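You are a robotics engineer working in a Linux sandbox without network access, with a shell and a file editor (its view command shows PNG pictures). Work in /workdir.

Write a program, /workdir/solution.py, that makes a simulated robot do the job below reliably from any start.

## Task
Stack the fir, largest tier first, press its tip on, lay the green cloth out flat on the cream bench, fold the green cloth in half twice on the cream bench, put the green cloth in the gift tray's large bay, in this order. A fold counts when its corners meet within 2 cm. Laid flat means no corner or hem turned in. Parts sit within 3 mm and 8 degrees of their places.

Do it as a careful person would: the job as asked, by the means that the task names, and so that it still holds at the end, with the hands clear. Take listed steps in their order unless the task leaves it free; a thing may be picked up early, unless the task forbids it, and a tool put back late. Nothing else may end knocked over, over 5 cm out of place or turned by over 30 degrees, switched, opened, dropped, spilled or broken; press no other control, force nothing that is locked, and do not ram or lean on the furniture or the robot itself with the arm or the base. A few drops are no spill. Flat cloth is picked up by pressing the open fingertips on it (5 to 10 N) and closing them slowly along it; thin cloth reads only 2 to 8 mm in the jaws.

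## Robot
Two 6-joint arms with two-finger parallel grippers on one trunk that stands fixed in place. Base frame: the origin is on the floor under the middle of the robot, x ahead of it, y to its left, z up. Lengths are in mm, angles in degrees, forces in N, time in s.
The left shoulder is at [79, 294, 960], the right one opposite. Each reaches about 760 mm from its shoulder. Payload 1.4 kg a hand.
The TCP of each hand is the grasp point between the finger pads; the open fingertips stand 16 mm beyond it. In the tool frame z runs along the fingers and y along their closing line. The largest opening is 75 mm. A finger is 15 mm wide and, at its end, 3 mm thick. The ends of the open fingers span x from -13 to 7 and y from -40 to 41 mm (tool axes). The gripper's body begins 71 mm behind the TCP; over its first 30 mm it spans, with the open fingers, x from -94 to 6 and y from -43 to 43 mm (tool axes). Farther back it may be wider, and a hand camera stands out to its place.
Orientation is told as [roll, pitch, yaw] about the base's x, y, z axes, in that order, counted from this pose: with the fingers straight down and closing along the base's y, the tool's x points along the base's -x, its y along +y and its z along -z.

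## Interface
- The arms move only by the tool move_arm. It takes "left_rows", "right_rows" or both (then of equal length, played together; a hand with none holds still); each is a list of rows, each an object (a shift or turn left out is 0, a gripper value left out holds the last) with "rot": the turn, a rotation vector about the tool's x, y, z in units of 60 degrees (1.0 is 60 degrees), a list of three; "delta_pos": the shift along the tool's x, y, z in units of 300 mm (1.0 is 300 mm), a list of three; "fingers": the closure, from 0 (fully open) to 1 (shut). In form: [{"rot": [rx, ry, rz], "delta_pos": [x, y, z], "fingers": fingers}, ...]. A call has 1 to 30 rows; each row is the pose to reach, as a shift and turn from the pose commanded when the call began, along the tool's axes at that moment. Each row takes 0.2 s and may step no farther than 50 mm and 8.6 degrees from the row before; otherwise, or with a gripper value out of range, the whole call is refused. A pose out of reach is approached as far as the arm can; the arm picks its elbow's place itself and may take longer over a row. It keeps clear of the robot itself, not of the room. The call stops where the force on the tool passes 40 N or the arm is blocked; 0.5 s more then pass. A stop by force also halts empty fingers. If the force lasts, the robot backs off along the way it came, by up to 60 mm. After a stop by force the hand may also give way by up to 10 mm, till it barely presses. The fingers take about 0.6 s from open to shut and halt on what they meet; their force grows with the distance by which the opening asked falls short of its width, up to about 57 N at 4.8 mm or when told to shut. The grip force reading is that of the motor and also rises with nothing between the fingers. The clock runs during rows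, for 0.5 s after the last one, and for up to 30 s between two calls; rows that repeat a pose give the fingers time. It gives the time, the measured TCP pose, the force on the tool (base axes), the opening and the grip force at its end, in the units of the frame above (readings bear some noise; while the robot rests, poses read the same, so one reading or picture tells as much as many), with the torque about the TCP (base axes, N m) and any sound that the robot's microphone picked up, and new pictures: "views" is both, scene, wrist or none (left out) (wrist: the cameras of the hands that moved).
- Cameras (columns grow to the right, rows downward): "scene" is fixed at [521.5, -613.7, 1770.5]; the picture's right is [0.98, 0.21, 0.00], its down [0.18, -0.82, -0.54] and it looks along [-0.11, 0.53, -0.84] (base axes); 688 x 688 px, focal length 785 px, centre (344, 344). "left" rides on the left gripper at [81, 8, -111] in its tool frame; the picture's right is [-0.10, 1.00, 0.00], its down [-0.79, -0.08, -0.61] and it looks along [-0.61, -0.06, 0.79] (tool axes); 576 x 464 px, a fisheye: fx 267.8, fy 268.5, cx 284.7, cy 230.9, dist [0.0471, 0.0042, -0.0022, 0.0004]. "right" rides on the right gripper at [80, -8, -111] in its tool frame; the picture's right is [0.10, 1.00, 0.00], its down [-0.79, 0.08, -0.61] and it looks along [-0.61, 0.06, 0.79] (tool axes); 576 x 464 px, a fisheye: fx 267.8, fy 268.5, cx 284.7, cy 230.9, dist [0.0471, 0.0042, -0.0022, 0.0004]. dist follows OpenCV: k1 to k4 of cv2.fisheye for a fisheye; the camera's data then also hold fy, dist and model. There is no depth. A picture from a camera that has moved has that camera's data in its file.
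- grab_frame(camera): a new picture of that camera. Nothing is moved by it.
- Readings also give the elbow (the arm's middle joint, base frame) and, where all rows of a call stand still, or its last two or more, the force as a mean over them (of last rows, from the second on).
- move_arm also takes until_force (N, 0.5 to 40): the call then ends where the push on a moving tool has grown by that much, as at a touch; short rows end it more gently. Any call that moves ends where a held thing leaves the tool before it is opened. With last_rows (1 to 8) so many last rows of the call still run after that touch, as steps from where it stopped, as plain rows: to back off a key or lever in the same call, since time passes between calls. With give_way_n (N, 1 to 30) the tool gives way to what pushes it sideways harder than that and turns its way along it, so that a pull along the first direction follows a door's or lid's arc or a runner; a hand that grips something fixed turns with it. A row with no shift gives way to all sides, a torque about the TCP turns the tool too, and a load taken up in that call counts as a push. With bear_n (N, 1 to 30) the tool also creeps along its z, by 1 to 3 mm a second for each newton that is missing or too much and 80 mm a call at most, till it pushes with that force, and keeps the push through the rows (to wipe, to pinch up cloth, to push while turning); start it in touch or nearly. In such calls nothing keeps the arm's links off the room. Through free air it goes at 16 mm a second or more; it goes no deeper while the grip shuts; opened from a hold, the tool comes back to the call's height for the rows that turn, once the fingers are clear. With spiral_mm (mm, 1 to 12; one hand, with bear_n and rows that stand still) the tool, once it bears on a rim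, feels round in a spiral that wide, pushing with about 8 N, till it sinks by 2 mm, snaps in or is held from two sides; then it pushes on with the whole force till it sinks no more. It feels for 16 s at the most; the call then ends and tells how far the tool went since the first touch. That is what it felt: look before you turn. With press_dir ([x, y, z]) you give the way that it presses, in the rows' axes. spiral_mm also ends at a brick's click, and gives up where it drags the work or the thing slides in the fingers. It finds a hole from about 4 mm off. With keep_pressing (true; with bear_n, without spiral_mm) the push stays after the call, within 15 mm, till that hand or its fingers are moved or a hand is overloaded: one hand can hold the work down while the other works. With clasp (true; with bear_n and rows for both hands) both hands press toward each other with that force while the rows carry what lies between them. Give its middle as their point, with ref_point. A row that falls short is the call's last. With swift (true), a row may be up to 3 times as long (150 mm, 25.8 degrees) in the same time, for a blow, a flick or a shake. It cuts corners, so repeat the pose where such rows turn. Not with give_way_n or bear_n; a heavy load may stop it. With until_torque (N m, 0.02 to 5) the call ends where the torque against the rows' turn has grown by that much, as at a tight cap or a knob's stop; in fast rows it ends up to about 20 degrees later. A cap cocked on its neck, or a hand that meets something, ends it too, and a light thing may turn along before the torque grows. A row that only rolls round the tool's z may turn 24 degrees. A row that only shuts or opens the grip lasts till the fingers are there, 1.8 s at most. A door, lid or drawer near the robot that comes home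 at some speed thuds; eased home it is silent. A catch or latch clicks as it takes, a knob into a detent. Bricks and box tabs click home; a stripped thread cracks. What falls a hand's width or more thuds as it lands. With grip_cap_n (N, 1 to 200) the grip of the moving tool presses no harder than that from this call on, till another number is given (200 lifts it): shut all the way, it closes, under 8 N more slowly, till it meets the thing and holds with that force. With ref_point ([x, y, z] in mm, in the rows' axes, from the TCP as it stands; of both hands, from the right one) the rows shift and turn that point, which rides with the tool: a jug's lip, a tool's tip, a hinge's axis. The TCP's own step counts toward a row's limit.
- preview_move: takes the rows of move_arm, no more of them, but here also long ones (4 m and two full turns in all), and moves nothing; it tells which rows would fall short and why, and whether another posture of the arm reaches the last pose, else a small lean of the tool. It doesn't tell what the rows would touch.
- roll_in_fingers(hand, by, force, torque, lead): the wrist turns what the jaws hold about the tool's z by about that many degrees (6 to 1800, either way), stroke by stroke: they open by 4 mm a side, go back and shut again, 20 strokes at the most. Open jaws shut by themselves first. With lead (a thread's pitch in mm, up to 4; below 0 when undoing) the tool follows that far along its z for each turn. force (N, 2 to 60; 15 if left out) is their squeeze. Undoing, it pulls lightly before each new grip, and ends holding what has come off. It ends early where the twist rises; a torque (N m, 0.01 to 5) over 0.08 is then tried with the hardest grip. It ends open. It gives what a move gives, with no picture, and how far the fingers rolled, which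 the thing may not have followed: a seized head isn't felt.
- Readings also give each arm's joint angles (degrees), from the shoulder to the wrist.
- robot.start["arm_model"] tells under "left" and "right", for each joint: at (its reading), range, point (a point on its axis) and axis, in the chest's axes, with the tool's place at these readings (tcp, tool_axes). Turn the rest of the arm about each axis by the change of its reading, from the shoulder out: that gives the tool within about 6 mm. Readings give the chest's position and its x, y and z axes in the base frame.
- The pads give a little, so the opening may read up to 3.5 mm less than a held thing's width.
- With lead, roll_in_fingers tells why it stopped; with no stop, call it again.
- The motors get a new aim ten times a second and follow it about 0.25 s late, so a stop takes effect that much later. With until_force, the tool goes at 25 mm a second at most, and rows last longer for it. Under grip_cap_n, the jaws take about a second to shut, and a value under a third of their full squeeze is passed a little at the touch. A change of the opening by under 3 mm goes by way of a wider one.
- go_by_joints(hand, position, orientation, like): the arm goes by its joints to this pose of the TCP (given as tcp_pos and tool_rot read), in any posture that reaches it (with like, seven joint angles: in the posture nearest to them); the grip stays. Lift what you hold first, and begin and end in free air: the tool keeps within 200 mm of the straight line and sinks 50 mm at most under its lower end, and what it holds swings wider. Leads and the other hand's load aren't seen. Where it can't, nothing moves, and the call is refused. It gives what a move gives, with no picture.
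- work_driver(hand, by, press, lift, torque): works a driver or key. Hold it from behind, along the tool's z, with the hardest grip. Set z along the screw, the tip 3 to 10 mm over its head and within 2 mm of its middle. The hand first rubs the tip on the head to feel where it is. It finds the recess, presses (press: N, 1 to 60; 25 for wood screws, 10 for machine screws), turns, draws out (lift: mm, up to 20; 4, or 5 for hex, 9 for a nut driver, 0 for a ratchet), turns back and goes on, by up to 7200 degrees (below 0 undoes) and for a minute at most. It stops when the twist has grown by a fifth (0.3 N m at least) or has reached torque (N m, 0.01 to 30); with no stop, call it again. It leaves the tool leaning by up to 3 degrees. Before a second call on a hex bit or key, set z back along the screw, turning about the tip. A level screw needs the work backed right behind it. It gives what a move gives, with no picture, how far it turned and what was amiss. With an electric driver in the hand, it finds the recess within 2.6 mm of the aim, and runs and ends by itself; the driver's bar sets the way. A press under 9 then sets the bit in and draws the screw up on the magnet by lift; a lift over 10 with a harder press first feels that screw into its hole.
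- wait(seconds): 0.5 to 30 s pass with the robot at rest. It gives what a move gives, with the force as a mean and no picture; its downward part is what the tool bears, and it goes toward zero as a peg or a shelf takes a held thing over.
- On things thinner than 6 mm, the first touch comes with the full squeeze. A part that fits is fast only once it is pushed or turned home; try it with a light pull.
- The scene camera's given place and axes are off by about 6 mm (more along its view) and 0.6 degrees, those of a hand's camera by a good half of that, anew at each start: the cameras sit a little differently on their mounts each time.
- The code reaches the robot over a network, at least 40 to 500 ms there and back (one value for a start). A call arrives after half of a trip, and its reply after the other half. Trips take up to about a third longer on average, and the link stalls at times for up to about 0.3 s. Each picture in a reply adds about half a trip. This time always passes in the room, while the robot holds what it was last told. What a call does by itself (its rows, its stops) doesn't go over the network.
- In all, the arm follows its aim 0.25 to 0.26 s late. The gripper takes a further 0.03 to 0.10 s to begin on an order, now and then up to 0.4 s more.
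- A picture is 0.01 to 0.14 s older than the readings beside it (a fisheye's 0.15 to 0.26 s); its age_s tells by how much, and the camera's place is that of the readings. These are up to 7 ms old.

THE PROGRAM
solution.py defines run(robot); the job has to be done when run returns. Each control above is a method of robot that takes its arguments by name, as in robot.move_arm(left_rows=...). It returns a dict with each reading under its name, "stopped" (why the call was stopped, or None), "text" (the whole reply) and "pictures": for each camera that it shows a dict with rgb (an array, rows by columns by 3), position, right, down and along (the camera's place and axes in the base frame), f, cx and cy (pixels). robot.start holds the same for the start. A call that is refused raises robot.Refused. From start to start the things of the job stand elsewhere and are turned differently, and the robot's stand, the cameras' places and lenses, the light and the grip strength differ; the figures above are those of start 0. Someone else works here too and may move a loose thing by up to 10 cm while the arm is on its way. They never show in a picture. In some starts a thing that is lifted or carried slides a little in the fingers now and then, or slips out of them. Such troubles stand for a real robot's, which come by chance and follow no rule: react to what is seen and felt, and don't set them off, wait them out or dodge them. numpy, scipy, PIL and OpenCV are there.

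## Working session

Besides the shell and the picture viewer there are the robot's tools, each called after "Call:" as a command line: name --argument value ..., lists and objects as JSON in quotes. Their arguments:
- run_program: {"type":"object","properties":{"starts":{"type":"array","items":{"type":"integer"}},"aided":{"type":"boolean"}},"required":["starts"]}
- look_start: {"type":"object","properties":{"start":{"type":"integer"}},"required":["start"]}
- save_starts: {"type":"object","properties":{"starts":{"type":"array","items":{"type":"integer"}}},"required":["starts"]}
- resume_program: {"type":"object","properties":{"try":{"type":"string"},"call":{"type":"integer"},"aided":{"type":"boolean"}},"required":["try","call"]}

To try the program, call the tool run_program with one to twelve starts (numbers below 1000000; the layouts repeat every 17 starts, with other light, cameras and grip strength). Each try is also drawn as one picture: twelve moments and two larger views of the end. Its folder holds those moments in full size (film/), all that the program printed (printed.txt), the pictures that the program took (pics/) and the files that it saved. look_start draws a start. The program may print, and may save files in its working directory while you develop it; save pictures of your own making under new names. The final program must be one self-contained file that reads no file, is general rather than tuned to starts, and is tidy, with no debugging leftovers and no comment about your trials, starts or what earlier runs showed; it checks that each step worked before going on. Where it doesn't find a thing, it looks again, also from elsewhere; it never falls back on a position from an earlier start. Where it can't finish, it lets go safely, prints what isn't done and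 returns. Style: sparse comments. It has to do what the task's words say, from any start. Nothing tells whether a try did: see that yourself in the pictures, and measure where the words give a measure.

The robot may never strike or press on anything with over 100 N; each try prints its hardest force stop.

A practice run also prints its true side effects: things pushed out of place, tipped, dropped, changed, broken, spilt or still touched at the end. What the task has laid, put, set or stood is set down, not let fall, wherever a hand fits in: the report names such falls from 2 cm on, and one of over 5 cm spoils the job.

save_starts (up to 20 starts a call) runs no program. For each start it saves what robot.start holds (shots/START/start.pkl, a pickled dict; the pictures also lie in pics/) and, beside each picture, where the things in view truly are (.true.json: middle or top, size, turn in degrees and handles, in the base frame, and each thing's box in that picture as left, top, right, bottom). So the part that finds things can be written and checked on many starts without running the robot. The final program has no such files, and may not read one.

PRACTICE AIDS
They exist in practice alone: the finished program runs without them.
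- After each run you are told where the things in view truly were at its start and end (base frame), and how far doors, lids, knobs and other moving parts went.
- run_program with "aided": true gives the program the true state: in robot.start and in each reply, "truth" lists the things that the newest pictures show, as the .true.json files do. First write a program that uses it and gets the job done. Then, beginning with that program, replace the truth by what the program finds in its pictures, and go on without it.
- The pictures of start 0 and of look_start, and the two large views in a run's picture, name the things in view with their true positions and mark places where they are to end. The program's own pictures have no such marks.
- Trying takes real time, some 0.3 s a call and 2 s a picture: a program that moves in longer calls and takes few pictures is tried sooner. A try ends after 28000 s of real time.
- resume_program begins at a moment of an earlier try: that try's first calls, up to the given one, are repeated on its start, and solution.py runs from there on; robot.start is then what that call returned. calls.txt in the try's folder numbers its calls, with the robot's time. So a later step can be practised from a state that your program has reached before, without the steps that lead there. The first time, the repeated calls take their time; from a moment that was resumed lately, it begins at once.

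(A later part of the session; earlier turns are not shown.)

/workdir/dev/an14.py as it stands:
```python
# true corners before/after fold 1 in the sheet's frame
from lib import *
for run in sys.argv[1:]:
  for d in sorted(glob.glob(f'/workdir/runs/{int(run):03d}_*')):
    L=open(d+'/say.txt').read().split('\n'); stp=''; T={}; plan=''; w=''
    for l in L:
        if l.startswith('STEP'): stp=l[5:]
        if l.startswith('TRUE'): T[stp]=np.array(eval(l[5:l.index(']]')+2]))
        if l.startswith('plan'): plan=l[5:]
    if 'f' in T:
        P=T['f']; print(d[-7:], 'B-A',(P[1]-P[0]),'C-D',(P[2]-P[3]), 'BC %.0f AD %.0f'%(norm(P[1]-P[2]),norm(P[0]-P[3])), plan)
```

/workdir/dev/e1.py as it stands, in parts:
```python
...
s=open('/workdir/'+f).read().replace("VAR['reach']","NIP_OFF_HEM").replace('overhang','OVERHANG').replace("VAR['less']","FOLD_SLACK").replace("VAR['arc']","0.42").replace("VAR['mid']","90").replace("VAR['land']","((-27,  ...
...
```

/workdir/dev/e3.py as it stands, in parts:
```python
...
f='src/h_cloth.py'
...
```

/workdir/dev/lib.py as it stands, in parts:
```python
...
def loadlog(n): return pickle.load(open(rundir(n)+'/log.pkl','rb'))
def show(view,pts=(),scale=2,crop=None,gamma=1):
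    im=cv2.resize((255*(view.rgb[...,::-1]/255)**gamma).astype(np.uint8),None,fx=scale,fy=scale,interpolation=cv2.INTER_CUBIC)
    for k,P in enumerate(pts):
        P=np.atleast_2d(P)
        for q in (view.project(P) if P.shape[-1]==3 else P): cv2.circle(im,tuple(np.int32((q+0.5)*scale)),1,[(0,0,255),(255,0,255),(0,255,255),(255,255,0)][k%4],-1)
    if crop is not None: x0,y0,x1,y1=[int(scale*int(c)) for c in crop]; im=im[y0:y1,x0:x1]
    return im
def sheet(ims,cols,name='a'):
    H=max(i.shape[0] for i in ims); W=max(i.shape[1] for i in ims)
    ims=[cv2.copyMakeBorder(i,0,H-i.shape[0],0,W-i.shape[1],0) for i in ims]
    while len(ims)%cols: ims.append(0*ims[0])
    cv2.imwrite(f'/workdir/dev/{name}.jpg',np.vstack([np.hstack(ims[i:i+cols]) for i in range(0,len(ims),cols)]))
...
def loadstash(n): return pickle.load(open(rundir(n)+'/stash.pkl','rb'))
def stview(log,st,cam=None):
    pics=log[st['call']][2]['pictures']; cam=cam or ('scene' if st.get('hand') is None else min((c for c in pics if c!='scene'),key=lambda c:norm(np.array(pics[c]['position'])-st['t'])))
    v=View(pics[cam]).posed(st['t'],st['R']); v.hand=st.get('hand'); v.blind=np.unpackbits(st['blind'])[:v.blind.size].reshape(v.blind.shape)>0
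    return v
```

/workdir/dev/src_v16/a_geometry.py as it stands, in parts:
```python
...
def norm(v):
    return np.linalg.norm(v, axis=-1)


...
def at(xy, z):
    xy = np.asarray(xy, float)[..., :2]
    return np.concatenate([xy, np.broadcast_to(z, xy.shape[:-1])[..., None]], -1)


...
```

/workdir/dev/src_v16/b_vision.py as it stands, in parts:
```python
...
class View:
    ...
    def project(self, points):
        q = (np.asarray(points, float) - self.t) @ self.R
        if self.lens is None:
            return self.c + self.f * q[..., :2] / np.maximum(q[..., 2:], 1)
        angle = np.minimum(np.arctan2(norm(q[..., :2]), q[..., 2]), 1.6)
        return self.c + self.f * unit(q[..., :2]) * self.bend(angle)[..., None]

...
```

Call:
run_program --starts '[81,93,96,117,121,127,128,129,130,131,132,133]' --aided true

```text
start 81: the program ran to its end; ended at 594 s after 271 calls; force stops 0; side effects: none; picture: runs/058_start81/film.png
truly, at the start (base frame, mm): largest fir tier middle [333.0, -121.0, 748.0], turned -88.0 degrees; large fir tier middle [541.0, -78.0, 748.0], turned 85.0 degrees; middle fir tier middle [263.0, -8.0, 748.0], turned -1.0 degrees; small fir tier middle [352.0, -41.0, 748.0], turned 48.0 degrees; smallest fir tier middle [480.0, 8.0, 748.0], turned 116.0 degrees; fir tip middle [393.0, -120.0, 755.0], turned 9.0 degrees; green cloth middle [378.0, 235.0, 742.0], its own corners [[210.0, 365.0, 741.0], [454.0, 210.0, 742.0], [566.0, 125.0, 741.0], [426.0, 264.0, 741.0]], 65% lying open; cream bench top [457.0, 5.0, 740.0], turned -90.0 degrees; gift tray's large bay top [432.0, -290.0, 745.0], turned -90.0 degrees; fir tree foot middle [267.0, -240.0, 809.0], turned -90.0 degrees; gift tray middle [382.0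, -290.0, 755.0], turned -90.0 degrees
truly, at the end (base frame, mm): largest fir tier middle [268.0, -240.0, 787.0], turned -148.0 degrees; large fir tier middle [268.0, -240.0, 804.0], turned 15.0 degrees; middle fir tier middle [268.0, -240.0, 821.0], turned -42.0 degrees; small fir tier middle [268.0, -240.0, 838.0], turned 11.0 degrees; smallest fir tier middle [268.0, -241.0, 855.0], turned 33.0 degrees; fir tip middle [268.0, -240.0, 880.0], turned -15.0 degrees; green cloth middle [437.0, -281.0, 749.0], its own corners [[366.0, -191.0, 746.0], [363.0, -193.0, 746.0], [370.0, -191.0, 748.0], [367.0, -198.0, 750.0]], 26% lying open; cream bench top [457.0, 5.0, 740.0], turned -90.0 degrees; gift tray's large bay top [432.0, -290.0, 745.0], turned -90.0 degrees; fir tree foot middle [268.0, -240.0, 809.0], turned -90.0 degrees; gift tray middle [382.0, -290.0, 755.0], turned -90.0 degrees

start 93: the program ran to its end; ended at 698 s after 268 calls; force stops 0; side effects: none; picture: runs/058_start93/film.png
truly, at the start (base frame, mm): largest fir tier middle [301.0, -116.0, 748.0], turned -109.0 degrees; large fir tier middle [508.0, -49.0, 748.0], turned 95.0 degrees; middle fir tier middle [414.0, -72.0, 748.0], turned 128.0 degrees; small fir tier middle [339.0, 7.0, 748.0], turned 163.0 degrees; smallest fir tier middle [234.0, -13.0, 748.0], turned -100.0 degrees; fir tip middle [421.0, -3.0, 755.0], turned -134.0 degrees; green cloth middle [438.0, 216.0, 742.0], its own corners [[271.0, 347.0, 741.0], [514.0, 191.0, 742.0], [626.0, 105.0, 741.0], [486.0, 245.0, 741.0]], 65% lying open; cream bench top [457.0, 5.0, 740.0], turned -90.0 degrees; gift tray's large bay top [432.0, -290.0, 745.0], turned -90.0 degrees; fir tree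 foot middle [267.0, -240.0, 809.0], turned -90.0 degrees; gift tray middle [382.0, -290.0, 755.0], turned -90.0 degrees
truly, at the end (base frame, mm): largest fir tier middle [268.0, -239.0, 787.0], turned -121.0 degrees; large fir tier middle [268.0, -239.0, 804.0], turned 20.0 degrees; middle fir tier middle [268.0, -239.0, 821.0], turned 110.0 degrees; small fir tier middle [267.0, -239.0, 838.0], turned 111.0 degrees; smallest fir tier middle [267.0, -239.0, 855.0], turned -53.0 degrees; fir tip middle [267.0, -240.0, 880.0], turned 161.0 degrees; green cloth middle [439.0, -281.0, 748.0], its own corners [[368.0, -192.0, 746.0], [367.0, -192.0, 747.0], [369.0, -193.0, 748.0], [368.0, -197.0, 749.0]], 27% lying open; cream bench top [457.0, 5.0, 740.0], turned -90.0 degrees; gift tray's large bay top [432.0, -290.0, 745.0], turned -90.0 degrees; fir tree foot middle [267.0, -240.0, 809.0], turned -90.0 degrees; gift tray middle [382.0, -290.0, 755.0], turned -90.0 degrees

start 96: the program ran to its end; ended at 589 s after 270 calls; force stops 0; side effects: none; picture: runs/058_start96/film.png
truly, at the start (base frame, mm): largest fir tier middle [266.0, -36.0, 748.0], turned 132.0 degrees; large fir tier middle [360.0, -103.0, 748.0], turned -87.0 degrees; middle fir tier middle [615.0, -72.0, 748.0], turned 130.0 degrees; small fir tier middle [507.0, -109.0, 748.0], turned -55.0 degrees; smallest fir tier middle [513.0, -31.0, 748.0], turned 56.0 degrees; fir tip middle [370.0, -17.0, 755.0], turned 168.0 degrees; green cloth middle [514.0, 241.0, 742.0], its own corners [[328.0, 344.0, 741.0], [593.0, 229.0, 742.0], [717.0, 161.0, 741.0], [556.0, 278.0, 741.0]], 65% lying open; cream bench top [507.0, 5.0, 740.0], turned -90.0 degrees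; gift tray's large bay top [482.0, -290.0, 745.0], turned -90.0 degrees; fir tree foot middle [317.0, -240.0, 809.0], turned -90.0 degrees; gift tray middle [432.0, -290.0, 755.0], turned -90.0 degrees
truly, at the end (base frame, mm): largest fir tier middle [317.0, -241.0, 787.0], turned 105.0 degrees; large fir tier middle [317.0, -241.0, 804.0], turned -108.0 degrees; middle fir tier middle [316.0, -241.0, 821.0], turned 50.0 degrees; small fir tier middle [316.0, -241.0, 838.0], turned -105.0 degrees; smallest fir tier middle [316.0, -241.0, 855.0], turned -22.0 degrees; fir tip middle [317.0, -241.0, 879.0], turned 118.0 degrees; green cloth middle [493.0, -298.0, 749.0], its own corners [[457.0, -202.0, 746.0], [422.0, -204.0, 746.0], [426.0, -208.0, 749.0], [427.0, -214.0, 751.0]], 26% lying open; cream bench top [507.0, 5.0, 740.0], turned -90.0 degrees; gift tray's large bay top [482.0, -290.0, 745.0], turned -90.0 degrees; fir tree foot middle [317.0, -241.0, 809.0], turned -90.0 degrees; gift tray middle [432.0, -290.0, 755.0], turned -90.0 degrees

start 117: the program ran to its end; ended at 871 s after 424 calls; force stops 4, the hardest at 40 N; side effects: none; picture: runs/058_start117/film.png
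truly, at the start (base frame, mm): largest fir tier middle [401.0, -59.0, 748.0], turned -110.0 degrees; large fir tier middle [649.0, 44.0, 748.0], turned -144.0 degrees; middle fir tier middle [311.0, -34.0, 748.0], turned 90.0 degrees; small fir tier middle [550.0, 18.0, 748.0], turned -8.0 degrees; smallest fir tier middle [448.0, 33.0, 748.0], turned 122.0 degrees; fir tip middle [616.0, -71.0, 755.0], turned -136.0 degrees; green cloth middle [543.0, 253.0, 742.0], its own corners [[351.0, 344.0, 741.0], [623.0, 245.0, 742.0], [750.0, 186.0, 741.0], [583.0, 292.0, 741.0]], 65% lying open; cream bench top [557.0, 55.0, 740.0], turned -90.0 degrees; gift tray's large bay top [532.0, -240.0, 745.0], turned -90.0 degrees; fir tree foot middle [367.0, -190.0, 809.0], turned -90.0 degrees; gift tray middle [482.0, -240.0, 755.0], turned -90.0 degrees
truly, at the end (base frame, mm): largest fir tier middle [368.0, -192.0, 787.0], turned -95.0 degrees; large fir tier middle [368.0, -192.0, 804.0], turned 145.0 degrees; middle fir tier middle [368.0, -191.0, 821.0], turned 74.0 degrees; small fir tier middle [368.0, -191.0, 838.0], turned 6.0 degrees; smallest fir tier middle [368.0, -191.0, 855.0], turned 61.0 degrees; fir tip middle [367.0, -192.0, 880.0], turned 171.0 degrees; green cloth middle [535.0, -230.0, 749.0], its own corners [[464.0, -142.0, 746.0], [464.0, -145.0, 746.0], [469.0, -129.0, 758.0], [470.0, -148.0, 750.0]], 27% lying open; cream bench top [557.0, 55.0, 740.0], turned -90.0 degrees; gift tray's large bay top [532.0, -240.0, 745.0], turned -90.0 degrees; fir tree foot middle [368.0, -192.0, 809.0], turned -90.0 degrees; gift tray middle [482.0, -240.0, 755.0], turned -90.0 degrees

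start 121: the program ran to its end; ended at 596 s after 276 calls; force stops 0; side effects: none; picture: runs/058_start121/film.png
truly, at the start (base frame, mm): largest fir tier middle [478.0, -87.0, 748.0], turned 127.0 degrees; large fir tier middle [691.0, -71.0, 748.0], turned -129.0 degrees; middle fir tier middle [393.0, -137.0, 748.0], turned 168.0 degrees; small fir tier middle [556.0, -177.0, 748.0], turned -100.0 degrees; smallest fir tier middle [566.0, -78.0, 748.0], turned 65.0 degrees; fir tip middle [331.0, -121.0, 755.0], turned -26.0 degrees; green cloth middle [519.0, 178.0, 742.0], its own corners [[338.0, 290.0, 741.0], [597.0, 162.0, 742.0], [717.0, 88.0, 741.0], [563.0, 213.0, 741.0]], 65% lying open; cream bench top [557.0, -45.0, 740.0], turned -90.0 degrees; gift tray's large bay top [532.0, -340.0, 745.0], turned -90.0 degrees; fir tree foot middle [367.0, -290.0, 809.0], turned -90.0 degrees; gift tray middle [482.0, -340.0, 755.0], turned -90.0 degrees
truly, at the end (base frame, mm): largest fir tier middle [367.0, -291.0, 787.0], turned 75.0 degrees; large fir tier middle [367.0, -291.0, 804.0], turned 172.0 degrees; middle fir tier middle [367.0, -291.0, 821.0], turned 172.0 degrees; small fir tier middle [367.0, -291.0, 838.0], turned -154.0 degrees; smallest fir tier middle [367.0, -291.0, 855.0], turned 0.0 degrees; fir tip middle [367.0, -291.0, 880.0], turned -46.0 degrees; green cloth middle [532.0, -331.0, 748.0], its own corners [[459.0, -243.0, 746.0], [457.0, -243.0, 747.0], [458.0, -244.0, 748.0], [456.0, -250.0, 748.0]], 27% lying open; cream bench top [557.0, -45.0, 740.0], turned -90.0 degrees; gift tray's large bay top [532.0, -340.0, 745.0], turned -90.0 degrees; fir tree foot middle [367.0, -291.0, 809.0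], turned -90.0 degrees; gift tray middle [482.0, -340.0, 755.0], turned -90.0 degrees

start 127: the program ran to its end; ended at 637 s after 281 calls; force stops 0; side effects: none; picture: runs/058_start127/film.png
truly, at the start (base frame, mm): largest fir tier middle [301.0, -116.0, 748.0], turned -109.0 degrees; large fir tier middle [508.0, -49.0, 748.0], turned 95.0 degrees; middle fir tier middle [414.0, -72.0, 748.0], turned 128.0 degrees; small fir tier middle [339.0, 7.0, 748.0], turned 163.0 degrees; smallest fir tier middle [234.0, -13.0, 748.0], turned -100.0 degrees; fir tip middle [421.0, -3.0, 755.0], turned -134.0 degrees; green cloth middle [438.0, 216.0, 742.0], its own corners [[271.0, 347.0, 741.0], [514.0, 191.0, 742.0], [626.0, 105.0, 741.0], [486.0, 245.0, 741.0]], 65% lying open; cream bench top [457.0, 5.0, 740.0], turned -90.0 degrees; gift tray's large bay top [432.0, -290.0, 745.0], turned -90.0 degrees; fir tree foot middle [267.0, -240.0, 809.0], turned -90.0 degrees; gift tray middle [382.0, -290.0, 755.0], turned -90.0 degrees
truly, at the end (base frame, mm): largest fir tier middle [268.0, -242.0, 787.0], turned -121.0 degrees; large fir tier middle [268.0, -242.0, 804.0], turned -118.0 degrees; middle fir tier middle [268.0, -242.0, 821.0], turned 111.0 degrees; small fir tier middle [268.0, -242.0, 838.0], turned 111.0 degrees; smallest fir tier middle [268.0, -242.0, 855.0], turned -54.0 degrees; fir tip middle [268.0, -241.0, 879.0], turned 162.0 degrees; green cloth middle [443.0, -284.0, 748.0], its own corners [[376.0, -188.0, 746.0], [374.0, -191.0, 746.0], [380.0, -190.0, 748.0], [378.0, -195.0, 752.0]], 26% lying open; cream bench top [457.0, 5.0, 740.0], turned -90.0 degrees; gift tray's large bay top [432.0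, -290.0, 745.0], turned -90.0 degrees; fir tree foot middle [268.0, -241.0, 809.0], turned -90.0 degrees; gift tray middle [382.0, -290.0, 755.0], turned -90.0 degrees

start 128: the program ran to its end; ended at 539 s after 261 calls; force stops 0; side effects: none; picture: runs/058_start128/film.png
truly, at the start (base frame, mm): largest fir tier middle [274.0, -114.0, 748.0], turned -19.0 degrees; large fir tier middle [567.0, -85.0, 748.0], turned 95.0 degrees; middle fir tier middle [229.0, 69.0, 748.0], turned -93.0 degrees; small fir tier middle [452.0, -54.0, 748.0], turned 97.0 degrees; smallest fir tier middle [372.0, -100.0, 748.0], turned 77.0 degrees; fir tip middle [452.0, 3.0, 755.0], turned 105.0 degrees; green cloth middle [462.0, 218.0, 742.0], its own corners [[297.0, 351.0, 741.0], [538.0, 192.0, 742.0], [648.0, 104.0, 741.0], [511.0, 246.0, 741.0]], 65% lying open; cream bench top [507.0, 5.0, 740.0], turned -90.0 degrees; gift tray's large bay top [482.0, -290.0, 745.0], turned -90.0 degrees; fir tree foot middle [317.0, -240.0, 809.0], turned -90.0 degrees; gift tray middle [432.0, -290.0, 755.0], turned -90.0 degrees
truly, at the end (base frame, mm): largest fir tier middle [316.0, -241.0, 787.0], turned -47.0 degrees; large fir tier middle [316.0, -242.0, 804.0], turned 26.0 degrees; middle fir tier middle [316.0, -242.0, 821.0], turned -23.0 degrees; small fir tier middle [316.0, -242.0, 838.0], turned -151.0 degrees; smallest fir tier middle [316.0, -242.0, 855.0], turned 50.0 degrees; fir tip middle [316.0, -241.0, 879.0], turned 33.0 degrees; green cloth middle [489.0, -285.0, 748.0], its own corners [[418.0, -192.0, 746.0], [416.0, -194.0, 746.0], [424.0, -192.0, 748.0], [424.0, -199.0, 750.0]], 27% lying open; cream bench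 top [507.0, 5.0, 740.0], turned -90.0 degrees; gift tray's large bay top [482.0, -290.0, 745.0], turned -90.0 degrees; fir tree foot middle [316.0, -241.0, 809.0], turned -90.0 degrees; gift tray middle [432.0, -290.0, 755.0], turned -90.0 degrees

start 129: the program ran to its end; ended at 588 s after 281 calls; force stops 0; side effects: none; picture: runs/058_start129/film.png
truly, at the start (base frame, mm): largest fir tier middle [305.0, -36.0, 748.0], turned -11.0 degrees; large fir tier middle [604.0, 63.0, 748.0], turned 107.0 degrees; middle fir tier middle [206.0, 28.0, 748.0], turned -92.0 degrees; small fir tier middle [394.0, 55.0, 748.0], turned -117.0 degrees; smallest fir tier middle [381.0, -61.0, 748.0], turned 118.0 degrees; fir tip middle [279.0, 42.0, 755.0], turned 130.0 degrees; green cloth middle [427.0, 270.0, 742.0], its own corners [[229.0, 348.0, 741.0], [507.0, 268.0, 742.0], [638.0, 217.0, 741.0], [465.0, 310.0, 741.0]], 65% lying open; cream bench top [457.0, 55.0, 740.0], turned -90.0 degrees; gift tray's large bay top [432.0, -240.0, 745.0], turned -90.0 degrees; fir tree foot middle [267.0, -190.0, 809.0], turned -90.0 degrees; gift tray middle [382.0, -240.0, 755.0], turned -90.0 degrees
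truly, at the end (base frame, mm): largest fir tier middle [268.0, -192.0, 787.0], turned -51.0 degrees; large fir tier middle [268.0, -191.0, 804.0], turned 10.0 degrees; middle fir tier middle [268.0, -192.0, 821.0], turned -31.0 degrees; small fir tier middle [268.0, -192.0, 838.0], turned -180.0 degrees; smallest fir tier middle [268.0, -192.0, 855.0], turned 90.0 degrees; fir tip middle [267.0, -191.0, 879.0], turned 96.0 degrees; green cloth middle [441.0, -230.0, 748.0], its own corners [[372.0, -137.0, 746.0], [369.0, -139.0, 746.0], [375.0, -141.0, 747.0], [372.0, -144.0, 749.0]], 27% lying open; cream bench top [457.0, 55.0, 740.0], turned -90.0 degrees; gift tray's large bay top [432.0, -240.0, 745.0], turned -90.0 degrees; fir tree foot middle [268.0, -191.0, 809.0], turned -90.0 degrees; gift tray middle [382.0, -240.0, 755.0], turned -90.0 degrees

start 130: the program ran to its end; ended at 743 s after 303 calls; force stops 0; side effects: none; picture: runs/058_start130/film.png
truly, at the start (base frame, mm): largest fir tier middle [266.0, -36.0, 748.0], turned 132.0 degrees; large fir tier middle [360.0, -103.0, 748.0], turned -87.0 degrees; middle fir tier middle [615.0, -72.0, 748.0], turned 130.0 degrees; small fir tier middle [507.0, -109.0, 748.0], turned -55.0 degrees; smallest fir tier middle [513.0, -31.0, 748.0], turned 56.0 degrees; fir tip middle [370.0, -17.0, 755.0], turned 168.0 degrees; green cloth middle [514.0, 241.0, 742.0], its own corners [[328.0, 344.0, 741.0], [593.0, 229.0, 742.0], [717.0, 161.0, 741.0], [556.0, 278.0, 741.0]], 65% lying open; cream bench top [507.0, 5.0, 740.0], turned -90.0 degrees; gift tray's large bay top [482.0, -290.0, 745.0], turned -90.0 degrees; fir tree foot middle [317.0, -240.0, 809.0],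 turned -90.0 degrees; gift tray middle [432.0, -290.0, 755.0], turned -90.0 degrees
truly, at the end (base frame, mm): largest fir tier middle [317.0, -243.0, 787.0], turned 103.0 degrees; large fir tier middle [317.0, -243.0, 804.0], turned -107.0 degrees; middle fir tier middle [317.0, -243.0, 821.0], turned 54.0 degrees; small fir tier middle [317.0, -243.0, 838.0], turned -126.0 degrees; smallest fir tier middle [317.0, -242.0, 855.0], turned -11.0 degrees; fir tip middle [317.0, -242.0, 880.0], turned 119.0 degrees; green cloth middle [493.0, -292.0, 748.0], its own corners [[430.0, -193.0, 746.0], [428.0, -197.0, 746.0], [434.0, -196.0, 748.0], [434.0, -202.0, 749.0]], 26% lying open; cream bench top [507.0, 5.0, 740.0], turned -90.0 degrees; gift tray's large bay top [482.0, -290.0, 745.0], turned -90.0 degrees; fir tree foot middle [317.0, -242.0, 809.0], turned -90.0 degrees; gift tray middle [432.0, -290.0, 755.0], turned -90.0 degrees

start 131: the program ran to its end; ended at 664 s after 285 calls; force stops 0; side effects: none; picture: runs/058_start131/film.png
truly, at the start (base frame, mm): largest fir tier middle [412.0, -43.0, 748.0], turned 80.0 degrees; large fir tier middle [508.0, -81.0, 748.0], turned 107.0 degrees; middle fir tier middle [310.0, -87.0, 748.0], turned -36.0 degrees; small fir tier middle [646.0, -115.0, 748.0], turned -69.0 degrees; smallest fir tier middle [495.0, 1.0, 748.0], turned 158.0 degrees; fir tip middle [341.0, -5.0, 755.0], turned 101.0 degrees; green cloth middle [459.0, 219.0, 742.0], its own corners [[281.0, 335.0, 741.0], [537.0, 201.0, 742.0], [656.0, 125.0, 741.0], [504.0, 253.0, 741.0]], 65% lying open; cream bench top [507.0, 5.0, 740.0], turned -90.0 degrees; gift tray's large bay top [482.0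, -290.0, 745.0], turned -90.0 degrees; fir tree foot middle [317.0, -240.0, 809.0], turned -90.0 degrees; gift tray middle [432.0, -290.0, 755.0], turned -90.0 degrees
truly, at the end (base frame, mm): largest fir tier middle [317.0, -243.0, 787.0], turned -5.0 degrees; large fir tier middle [317.0, -242.0, 804.0], turned 73.0 degrees; middle fir tier middle [316.0, -242.0, 821.0], turned -44.0 degrees; small fir tier middle [316.0, -242.0, 838.0], turned -134.0 degrees; smallest fir tier middle [316.0, -242.0, 855.0], turned 75.0 degrees; fir tip middle [316.0, -242.0, 879.0], turned 43.0 degrees; green cloth middle [480.0, -278.0, 748.0], its own corners [[406.0, -191.0, 746.0], [406.0, -193.0, 747.0], [403.0, -193.0, 748.0], [399.0, -201.0, 749.0]], 27% lying open; cream bench top [507.0, 5.0, 740.0], turned -90.0 degrees; gift tray's large bay top [482.0, -290.0, 745.0], turned -90.0 degrees; fir tree foot middle [316.0, -242.0, 809.0], turned -90.0 degrees; gift tray middle [432.0, -290.0, 755.0], turned -90.0 degrees

start 132: the program ran to its end; ended at 553 s after 258 calls; force stops 0; side effects: none; picture: runs/058_start132/film.png
truly, at the start (base frame, mm): largest fir tier middle [333.0, -121.0, 748.0], turned -88.0 degrees; large fir tier middle [541.0, -78.0, 748.0], turned 85.0 degrees; middle fir tier middle [263.0, -8.0, 748.0], turned -1.0 degrees; small fir tier middle [352.0, -41.0, 748.0], turned 48.0 degrees; smallest fir tier middle [480.0, 8.0, 748.0], turned 116.0 degrees; fir tip middle [393.0, -120.0, 755.0], turned 9.0 degrees; green cloth middle [378.0, 235.0, 742.0], its own corners [[210.0, 365.0, 741.0], [454.0, 210.0, 742.0], [566.0, 125.0, 741.0], [426.0, 264.0, 741.0]], 65% lying open; cream bench top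 [457.0, 5.0, 740.0], turned -90.0 degrees; gift tray's large bay top [432.0, -290.0, 745.0], turned -90.0 degrees; fir tree foot middle [267.0, -240.0, 809.0], turned -90.0 degrees; gift tray middle [382.0, -290.0, 755.0], turned -90.0 degrees
truly, at the end (base frame, mm): largest fir tier middle [268.0, -240.0, 787.0], turned -164.0 degrees; large fir tier middle [268.0, -240.0, 804.0], turned 17.0 degrees; middle fir tier middle [268.0, -240.0, 821.0], turned -38.0 degrees; small fir tier middle [268.0, -240.0, 838.0], turned 13.0 degrees; smallest fir tier middle [268.0, -240.0, 855.0], turned 37.0 degrees; fir tip middle [267.0, -240.0, 879.0], turned -13.0 degrees; green cloth middle [428.0, -280.0, 748.0], its own corners [[353.0, -194.0, 746.0], [351.0, -195.0, 746.0], [353.0, -195.0, 748.0], [350.0, -202.0, 749.0]], 27% lying open; cream bench top [457.0, 5.0, 740.0], turned -90.0 degrees; gift tray's large bay top [432.0, -290.0, 745.0], turned -90.0 degrees; fir tree foot middle [267.0, -240.0, 809.0], turned -90.0 degrees; gift tray middle [382.0, -290.0, 755.0], turned -90.0 degrees

start 133: the program ran to its end; ended at 624 s after 291 calls; force stops 0; side effects: none; picture: runs/058_start133/film.png
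truly, at the start (base frame, mm): largest fir tier middle [437.0, -62.0, 748.0], turned 166.0 degrees; large fir tier middle [665.0, -67.0, 748.0], turned 126.0 degrees; middle fir tier middle [244.0, -120.0, 748.0], turned 87.0 degrees; small fir tier middle [312.0, -40.0, 748.0], turned 161.0 degrees; smallest fir tier middle [513.0, -63.0, 748.0], turned 153.0 degrees; fir tip middle [573.0, -62.0, 755.0], turned -71.0 degrees; green cloth middle [457.0, 208.0, 742.0], its own corners [[320.0, 371.0, 741.0], [526.0, 168.0, 742.0], [617.0, 61.0, 741.0], [509.0, 228.0, 741.0]], 64% lying open; cream bench top [507.0, 5.0, 740.0], turned -90.0 degrees; gift tray's large bay top [482.0, -290.0, 745.0], turned -90.0 degrees; fir tree foot middle [317.0, -240.0, 809.0], turned -90.0 degrees; gift tray middle [432.0, -290.0, 755.0], turned -90.0 degrees
truly, at the end (base frame, mm): largest fir tier middle [317.0, -240.0, 787.0], turned 116.0 degrees; large fir tier middle [316.0, -240.0, 804.0], turned 77.0 degrees; middle fir tier middle [316.0, -240.0, 821.0], turned 59.0 degrees; small fir tier middle [317.0, -240.0, 838.0], turned 128.0 degrees; smallest fir tier middle [316.0, -241.0, 855.0], turned 77.0 degrees; fir tip middle [317.0, -240.0, 880.0], turned -166.0 degrees; green cloth middle [489.0, -279.0, 748.0], its own corners [[422.0, -187.0, 746.0], [419.0, -188.0, 746.0], [417.0, -188.0, 748.0], [420.0, -194.0, 750.0]], 26% lying open; cream bench top [507.0, 5.0, 740.0], turned -90.0 degrees; gift tray's large bay top [482.0, -290.0, 745.0], turned -90.0 degrees; gift tray middle [432.0, -290.0, 755.0], turned -90.0 degrees; fir tree foot middle [317.0, -240.0, 809.0], turned -90.0 degrees
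```

```bash
cd /workdir/dev && python rep.py 58 260; python an22.py 58; python an14.py 58 | cut -c1-60
```

```text
81 |b [0.65] |d S [0.65] [0.95] |d S [0.92] [1.0 z3] |f w2.0/1.8 [4,6] chk-4+2,2 |g [4,5] [4,6] w2.0 <9> chk+3+3,16 |p <9> w2.0 <8> chk+0-2,6
93 |b [0.65] |d S [0.65] [0.95] |d S [0.84] [1.0 z13] |f w2.2/2.0 [2,11] chk-2-2,3 |g [1,10] [1,9] w2.0 <5> chk+5+2,5 |p <5> w2.0 <5> chk+2+0,6
96 |b [0.65] |d S [0.67] [0.94] |d S [0.88] [1.0 z5] |f w1.8/1.9 [32,16] chk-2+1,4 |g [32,15] [32,14] w2.0 <33> chk-2+0,3 |p <36> w3.0 <35> chk+6+0,12
117 |b RAKE RAKE RAKE RESCUE RAKE RAKE STOP101 STOP102 STOP103 RESCUE RAKE STOP115 RAKE [0.65] |d S [0.63] S [0.63] [0.96 z14] |d S [0.9] [1.0 z13] |f w2.0/2.0 [1,12] chk+0+1,4 |g [1,10] [1,9] w2.0 <16> chk+6-1,3 |p <16> w0.0 <17> w1.6 <19> chk+6+1,12
121 |b [0.65] |d S [0.66] [0.96 z13] |d S [0.87] [0.99 z11] |f w1.9/1.9 [3,6] chk+0+0,3 |g [2,6] [3,5] w1.9 <10> chk+7+2,19 |p <9> w1.9 <8> chk+0-3,9
127 |b [0.65] |d S [0.66] [0.93] |d S [0.92] [1.0 z4] |f w1.9/1.9 [2,5] chk-6+5,3 |g [3,4] w2.1 <8> chk+1+6,6 |p <7> w3.0 <7> chk+1+0,5
128 |b [0.65] |d S [0.64] [0.96 z14] |d S [0.92] [1.0 z3] |f w1.8/1.8 [3,9] chk+0+2,6 |g [3,8] [3,9] w1.9 <13> chk+2-1,12 |p <13> w3.0 <9> chk+0+0,13
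129 |b [0.65] |d S [0.65] [0.95] |d S [0.92] [1.0 z9] |f w2.0/2.0 [1,3] chk-2+3,2 |g [3,4] [2,4] w2.0 <7> chk+3+3,4 |p <7> <6> w1.7 <7> chk+0-2,6
130 |b [0.65] |d S [0.65] [0.95] |d S [0.93] [1.0 z10] |f w1.8/1.9 [4,9] chk-5+1,4 |g [4,8] w2.0 <8> chk+0+3,9 |p <8> <11> <8> w4.4 <10> chk+1+0,4
131 |b miss [0.65] |d S [0.65] [0.94] |d S [0.92] [1.0 z8] |f w1.8/2.0 [3,5] chk-2+5,3 |g [3,5] [2,4] w2.2 <9> chk+2+2,5 |p <9> w1.4 <12> chk+0+0,6
132 |b [0.65] |d S [0.64] [0.94] |d S [0.93] [1.0 z3] |f w1.8/1.8 [1,3] chk-2+2,3 |g [3,3] w2.1 <10> chk+3+1,5 |p <9> w1.8 <9> chk+0-1,7
133 |b [0.64] |d S [0.65] [0.94] |d S [0.9] [0.98 z3] |f w1.9/1.9 [4,10] chk-2+0,3 |g [4,9] w2.2 <9> chk+2+3,9 |p <9> w1.9 <7> chk+4+0,4
117   3, -1 -13, -1  -9,  8 | clamp  -1, -0  -1, -0  -2, -0 A -7 w 0.0 | haul   1,  1   1,  5  17, -1 x2
121   0, -2  -7, -5  -1, -4 | clamp  -1, -0  -1,  1  -1,  1 A -5 w 1.9 | haul   1,  0   9,  3   9, -0 x1
127   2, -1  -3,  4   1,  2 | clamp   0, -1  -1, -1   0, -1 A -2 w 3.0 | haul   1,  0   6,  1   6,  1 x1
128   2, -3  -9,  5   0,  6 | clamp   0,  0   0,  0   0, -1 A -2 w 3.0 | haul  -0,  1   9,  1   6,  1 x1
129   1, -3  -5, -3  -2, -5 | clamp   0,  0   0,  0   0,  0 A  0 w 1.7 | haul   1, -0   9,  6   9,  5 x1
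130   4, -2  -1,  3   6,  6 | clamp   0,  0   0,  0   0,  0 A  0 w 4.4 | haul   0,  0   4,  1   2, -1 x1
131   3, -2  -6, -4   1, -8 | clamp  -0,  1   0,  0  -1, -0 A-11 w 1.4 | haul  -1,  0   7,  1  10,  0 x1
132   2, -2  -6, -0  -1, -2 | clamp  -1, -0  -1,  1  -1, -0 A -6 w 1.8 | haul  -0, -0   8, -1  10, -1 x1
133   1, -5  -5, -8  -2, -2 | clamp   0,  0  -1, -0   0,  0 A -4 w 1.9 | haul  -0,  2   7,  3   9, -0 x1
 81   3, -3  -4,  3   3, -1 | clamp   0,  0   0,  0  -0,  1 A -4 w 2.0 | haul  -1, -0   4,  1   4,  1 x1
 93  -1, -1  -4, -2   1,  0 | clamp  -1,  1  -0,  1  -1, -0 A  0 w 2.0 | haul   2, -1   5,  2   5,  0 x1
 96   5,-36   7,-32  16,-28 | clamp   0,  0  -1, -1  -1, -0 A  0 w 3.0 | haul  -1,  1   2,  3  -1, -1 x1
tart117 B-A [1 1 0] C-D [11  4  0] BC 378 AD 375 [434. 123.8
tart121 B-A [ 2 -2  1] C-D [5 3 0] BC 380 AD 375 [428. 118.5
tart127 B-A [1 2 0] C-D [4 3 0] BC 378 AD 377 [393.7 121.7 -
tart128 B-A [3 1 0] C-D [6 7 1] BC 380 AD 374 [399.5 124.4 -
tart129 B-A [ 1 -1  0] C-D [2 2 0] BC 380 AD 377 [400.9 117.
tart130 B-A [2 3 0] C-D [7 6 0] BC 380 AD 377 [396.2 117.1 0
tart131 B-A [0 3 0] C-D [1 5 1] BC 380 AD 378 [401.6 118.9 0
tart132 B-A [1 1 0] C-D [0 3 1] BC 379 AD 377 [397.5 120.7 0
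tart133 B-A [4 0 0] C-D [10  2  0] BC 379 AD 377 [396.8 123.
start81 B-A [3 2 0] C-D [5 4 1] BC 378 AD 376 [399.4 118.6 0
start93 B-A [ 0 -2  1] C-D [11  0  0] BC 380 AD 378 [392.3 1
start96 B-A [32  4  2] C-D [15  5  0] BC 375 AD 375 [387.4 1
```

```bash
cd /workdir/dev; python film.py 330 4 58:96 58:93 58:129 -t f; awk '/STEP f/,/STEP g/' ../runs/058_start96/say.txt | cut -c1-150
```

```text
STEP f
plan [387.4 125.4 -4.5] [360. 125.4 0. ] [array([0. , 0. , 89.5]), array([0. , 0. , 89.5])]
  . 198 l t 402.4 n 16 [399.6 290. 781.3] e [-0.7 0.4 0.2] F [0.2 -0.3 0.4] w 50.4 
   glance left 34 / 34 twist [-3.7 -2.9 -3.9 -0.8 5.4 2.1] x [1.4 -2. 0.3 -0.2 -0.2 -0.2] sd [5.3 3.9 3.3] [1.9 1.5 1.2]
   shows 35 1.0
  . 199 r t 406.4 n 15 [373.3 -38.9 782. ] e [-1.2 -0.2 1. ] F [-0.3 -0. 0.6] w 49.7 
   glance right 38 / 38 twist [3.1 -11.3 -1. -2.3 0.2 -0.9] x [-0.6 -1.4 0.9 -0.3 0. -0.2] sd [2.6 2.6 2.3] [1. 1.5 0.9]
   shows 49 1.0
  . 200 l t 408.5 n 5 [400.3 289.9 748.2] e [0.1 0.3 0.3] F [-0.3 -0.2 0.8] w 50.4 
  . 200 r t 408.5 n 5 [374.2 -38.9 749.3] e [-0.4 -0.2 1.2] F [0.1 0.1 0.9] w 49.7 
  . 201 l t 410.2 n 5 [396.6 292.2 739.7] e [2.2 -1.3 3.2] F [-2.7 0.3 9.5] w 50.2 
  . 201 r t 410.2 n 5 [373.1 -39.2 740.8] e [1.2 -1.9 4.7] F [0.7 2.4 9.7] w 49.7 
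   torques [20. 13.]
  . 202 l t 411.5 n 3 [396.6 292.1 739.8] e [2.5 -1.4 3.1] F [-2.1 0.6 9.9] w 50.2 
  . 202 r t 411.5 n 3 [373.1 -39.2 740.8] e [1.3 -1.9 4.7] F [0.9 2. 8.5] w 49.7 
   torques [18. 10.]
  . 203 l t 412.9 n 3 [396.6 291.9 739.8] e [2.7 -1.6 3.1] F [0.4 0.6 9.4] w 50.2 
  . 203 r t 412.9 n 3 [372.9 -39.1 740.7] e [1.2 -1.8 4.6] F [1. 1.2 9.4] w 49.7 
   torques [18. -15.]
  . 204 l t 414.2 n 3 [396.3 291.1 739.6] e [2.7 -2.4 3.1] F [1.1 0.7 8.2] w 50.3 
  . 204 r t 414.2 n 3 [372.9 -38.9 740.6] e [1. -1.6 4.5] F [-1.1 -1. 8.1] w 49.7 
   torques [-7. -7.]
  . 205 l t 418.3 n 9 [395.8 291.7 739.3] e [2. -4.8 2.8] F [1.1 -1.1 9.6] w 1.8 
  . 205 r t 418.3 n 9 [374.2 -40.5 740.4] e [2.6 -0.2 4.3] F [0. 2.5 9.7] w 1.9 
PINCH [1.8, 1.9]
  . 207 l t 422.4 n 15 [530.7 290.6 915.2] e [1.7 0.4 0.3] F [-2. -0.2 -0.6] w 1.8 
  . 207 r t 422.4 n 15 [527.7 -39.7 915.2] e [-1.3 -0.4 0.2] F [-1.4 -0.4 -0.2] w 1.9 
  . 208 l t 427.1 n 19 [359.8 290.7 748.4] e [-0.2 0.6 -0.6] F [0.5 0.4 1.3] w 1.9 
  . 208 r t 427.1 n 19 [359.6 -39.5 749. ] e [-0.4 -0.2 0. ] F [0.4 0.6 0.4] w 1.9 
  . 209 l t 428.4 n 3 [359.5 290.5 753.6] e [-0.4 0.4 -0.3] F [1.1 -0.2 -1.9] w 15.8 
  . 209 r t 428.4 n 3 [360. -39.4 754.7] e [0. -0.2 -0.3] F [0.4 0.8 -1.4] w 15.8 
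  . 210 l t 430.5 n 7 [329.7 290.4 789.5] e [-0.3 0.2 -1.6] F [2.6 -0.1 -1.8] w 15.8 
  . 210 r t 430.5 n 7 [329.7 -39.7 790.1] e [-0.3 -0.4 -0.9] F [0. 0.2 -0.9] w 15.8 
  . 211 l t 433.9 n 13 [274.8 299.7 984.3] e [-0.2 -0.3 -0.7] F [0.4 0.6 -1.6] w 15.8 
  . 212 r t 437.3 n 13 [359.6 -300. 984.5] e [-0.4 0. -0.5] F [-2.3 -0.8 -1.2] w 15.8 
SHEET [417.6 127.4 177. ] [5] [149. 369. 144. 382.] area 0.978
TRUE [[456, -65, 741], [488, -61, 743], [494, 314, 741], [479, 309, 741]] 0.52 760.0
hidden 0
NOTE chk-2+1,4
STEP g
```

View /workdir/dev/a.jpg

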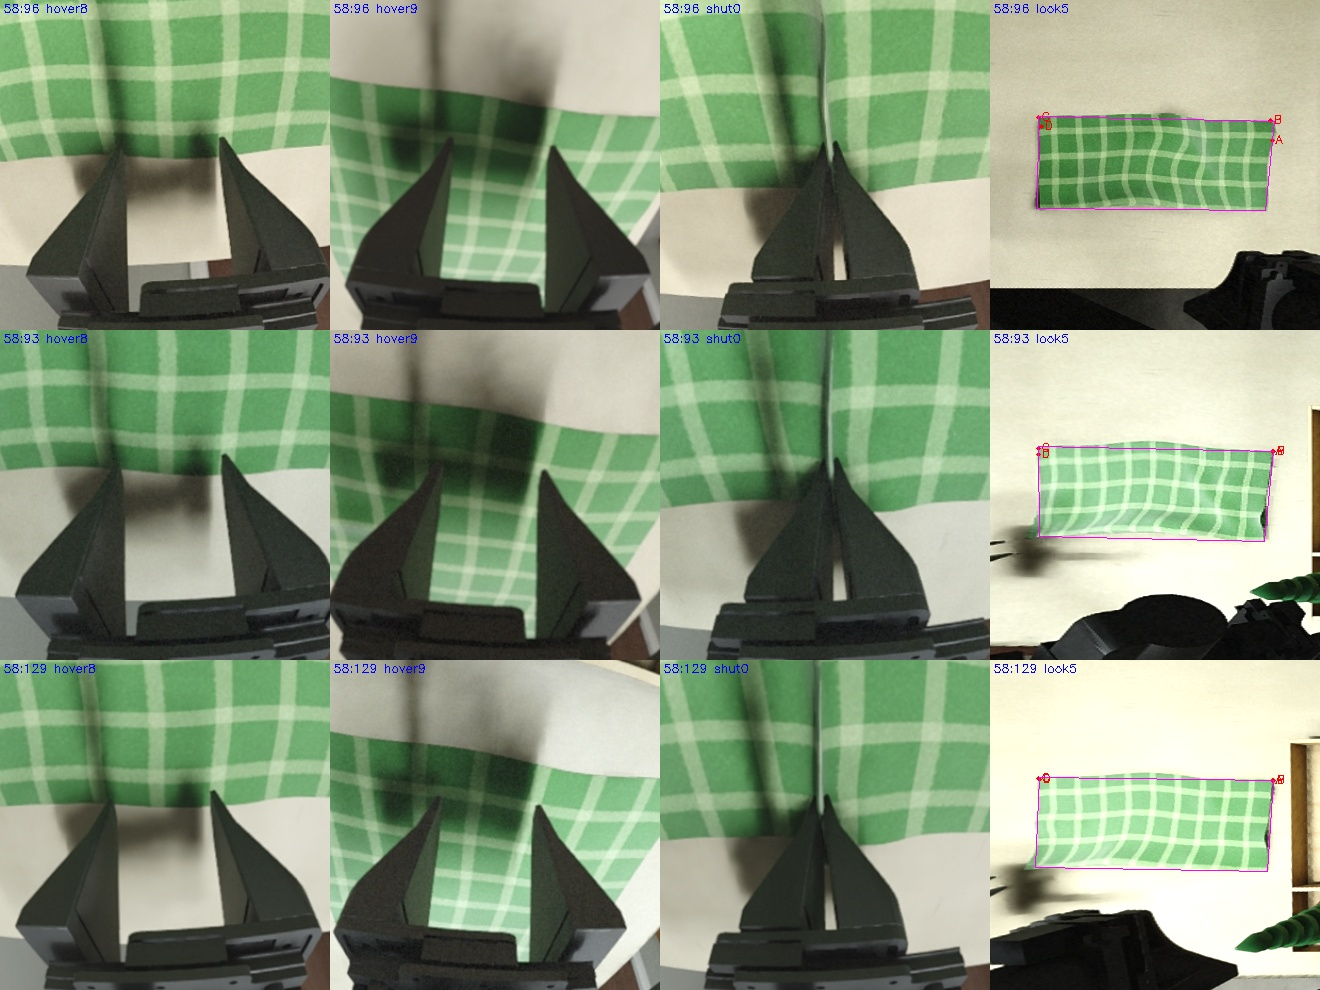

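```bash
cd /workdir/dev && cat > t33.py <<'E'
from lib import *
ims=[]
for n in sys.argv[1:]:
    log=loadlog(n); S=loadstash(n)
    for st in [[s for s in S if s['step']==k and s['tag']=='look'][-1] for k in 'df']:
        v=stview(log,st); q=v.project(at(st['centre'],742.)); h=250*v.f[0]/norm(at(st['centre'],742.)-v.t); W=480
        ims.append(cv2.warpAffine(show(v,scale=1,gamma=1),np.array([[W/2/h,0,W/2-q[0]*W/2/h],[0,W/2/h,W/2-q[1]*W/2/h]]),(W,W),flags=cv2.INTER_CUBIC)[50:-50])
    for st in [s for s in S if s['step']=='g' and s['tag'] in ('hover','edge','in','close')][:4]:
        ims.append(cv2.resize(show(stview(log,st),scale=1,gamma=.7),(480,380)))
sheet(ims,3)
E
python t33.py 58:96; for s in 96 93 129 130; do awk '/STEP f/,/STEP g/' ../runs/058_start$s/say.txt | grep -E "SHEET|TRUE"; done;  awk '/STEP d/,/STEP f/' ../runs/058_start96/say.txt | grep -E "SHEET|TRUE" | tail -2
```

```text
SHEET [417.6 127.4 177. ] [5] [149. 369. 144. 382.] area 0.978
TRUE [[456, -65, 741], [488, -61, 743], [494, 314, 741], [479, 309, 741]] 0.52 760.0
SHEET [418.8 99.9 177.1] [4] [145. 364. 148. 380.] area 0.969
TRUE [[487, -91, 741], [487, -93, 742], [493, 287, 741], [482, 287, 741]] 0.51 759.0
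SHEET [415.4 116.8 176.8] [3] [146. 374. 148. 380.] area 0.992
TRUE [[485, -75, 741], [486, -76, 741], [489, 304, 741], [487, 302, 741]] 0.52 759.0
SHEET [420. 115.8 176.5] [4] [142. 369. 145. 382.] area 0.972
TRUE [[487, -79, 741], [489, -76, 741], [492, 304, 741], [485, 298, 741]] 0.52 759.0
SHEET [387.4 125.4 85.5] [2] [371. 299. 376. 298.] area 0.985
TRUE [[225, -55, 741], [523, -68, 741], [550, 305, 741], [253, 321, 741]] 1.0 745.0
```

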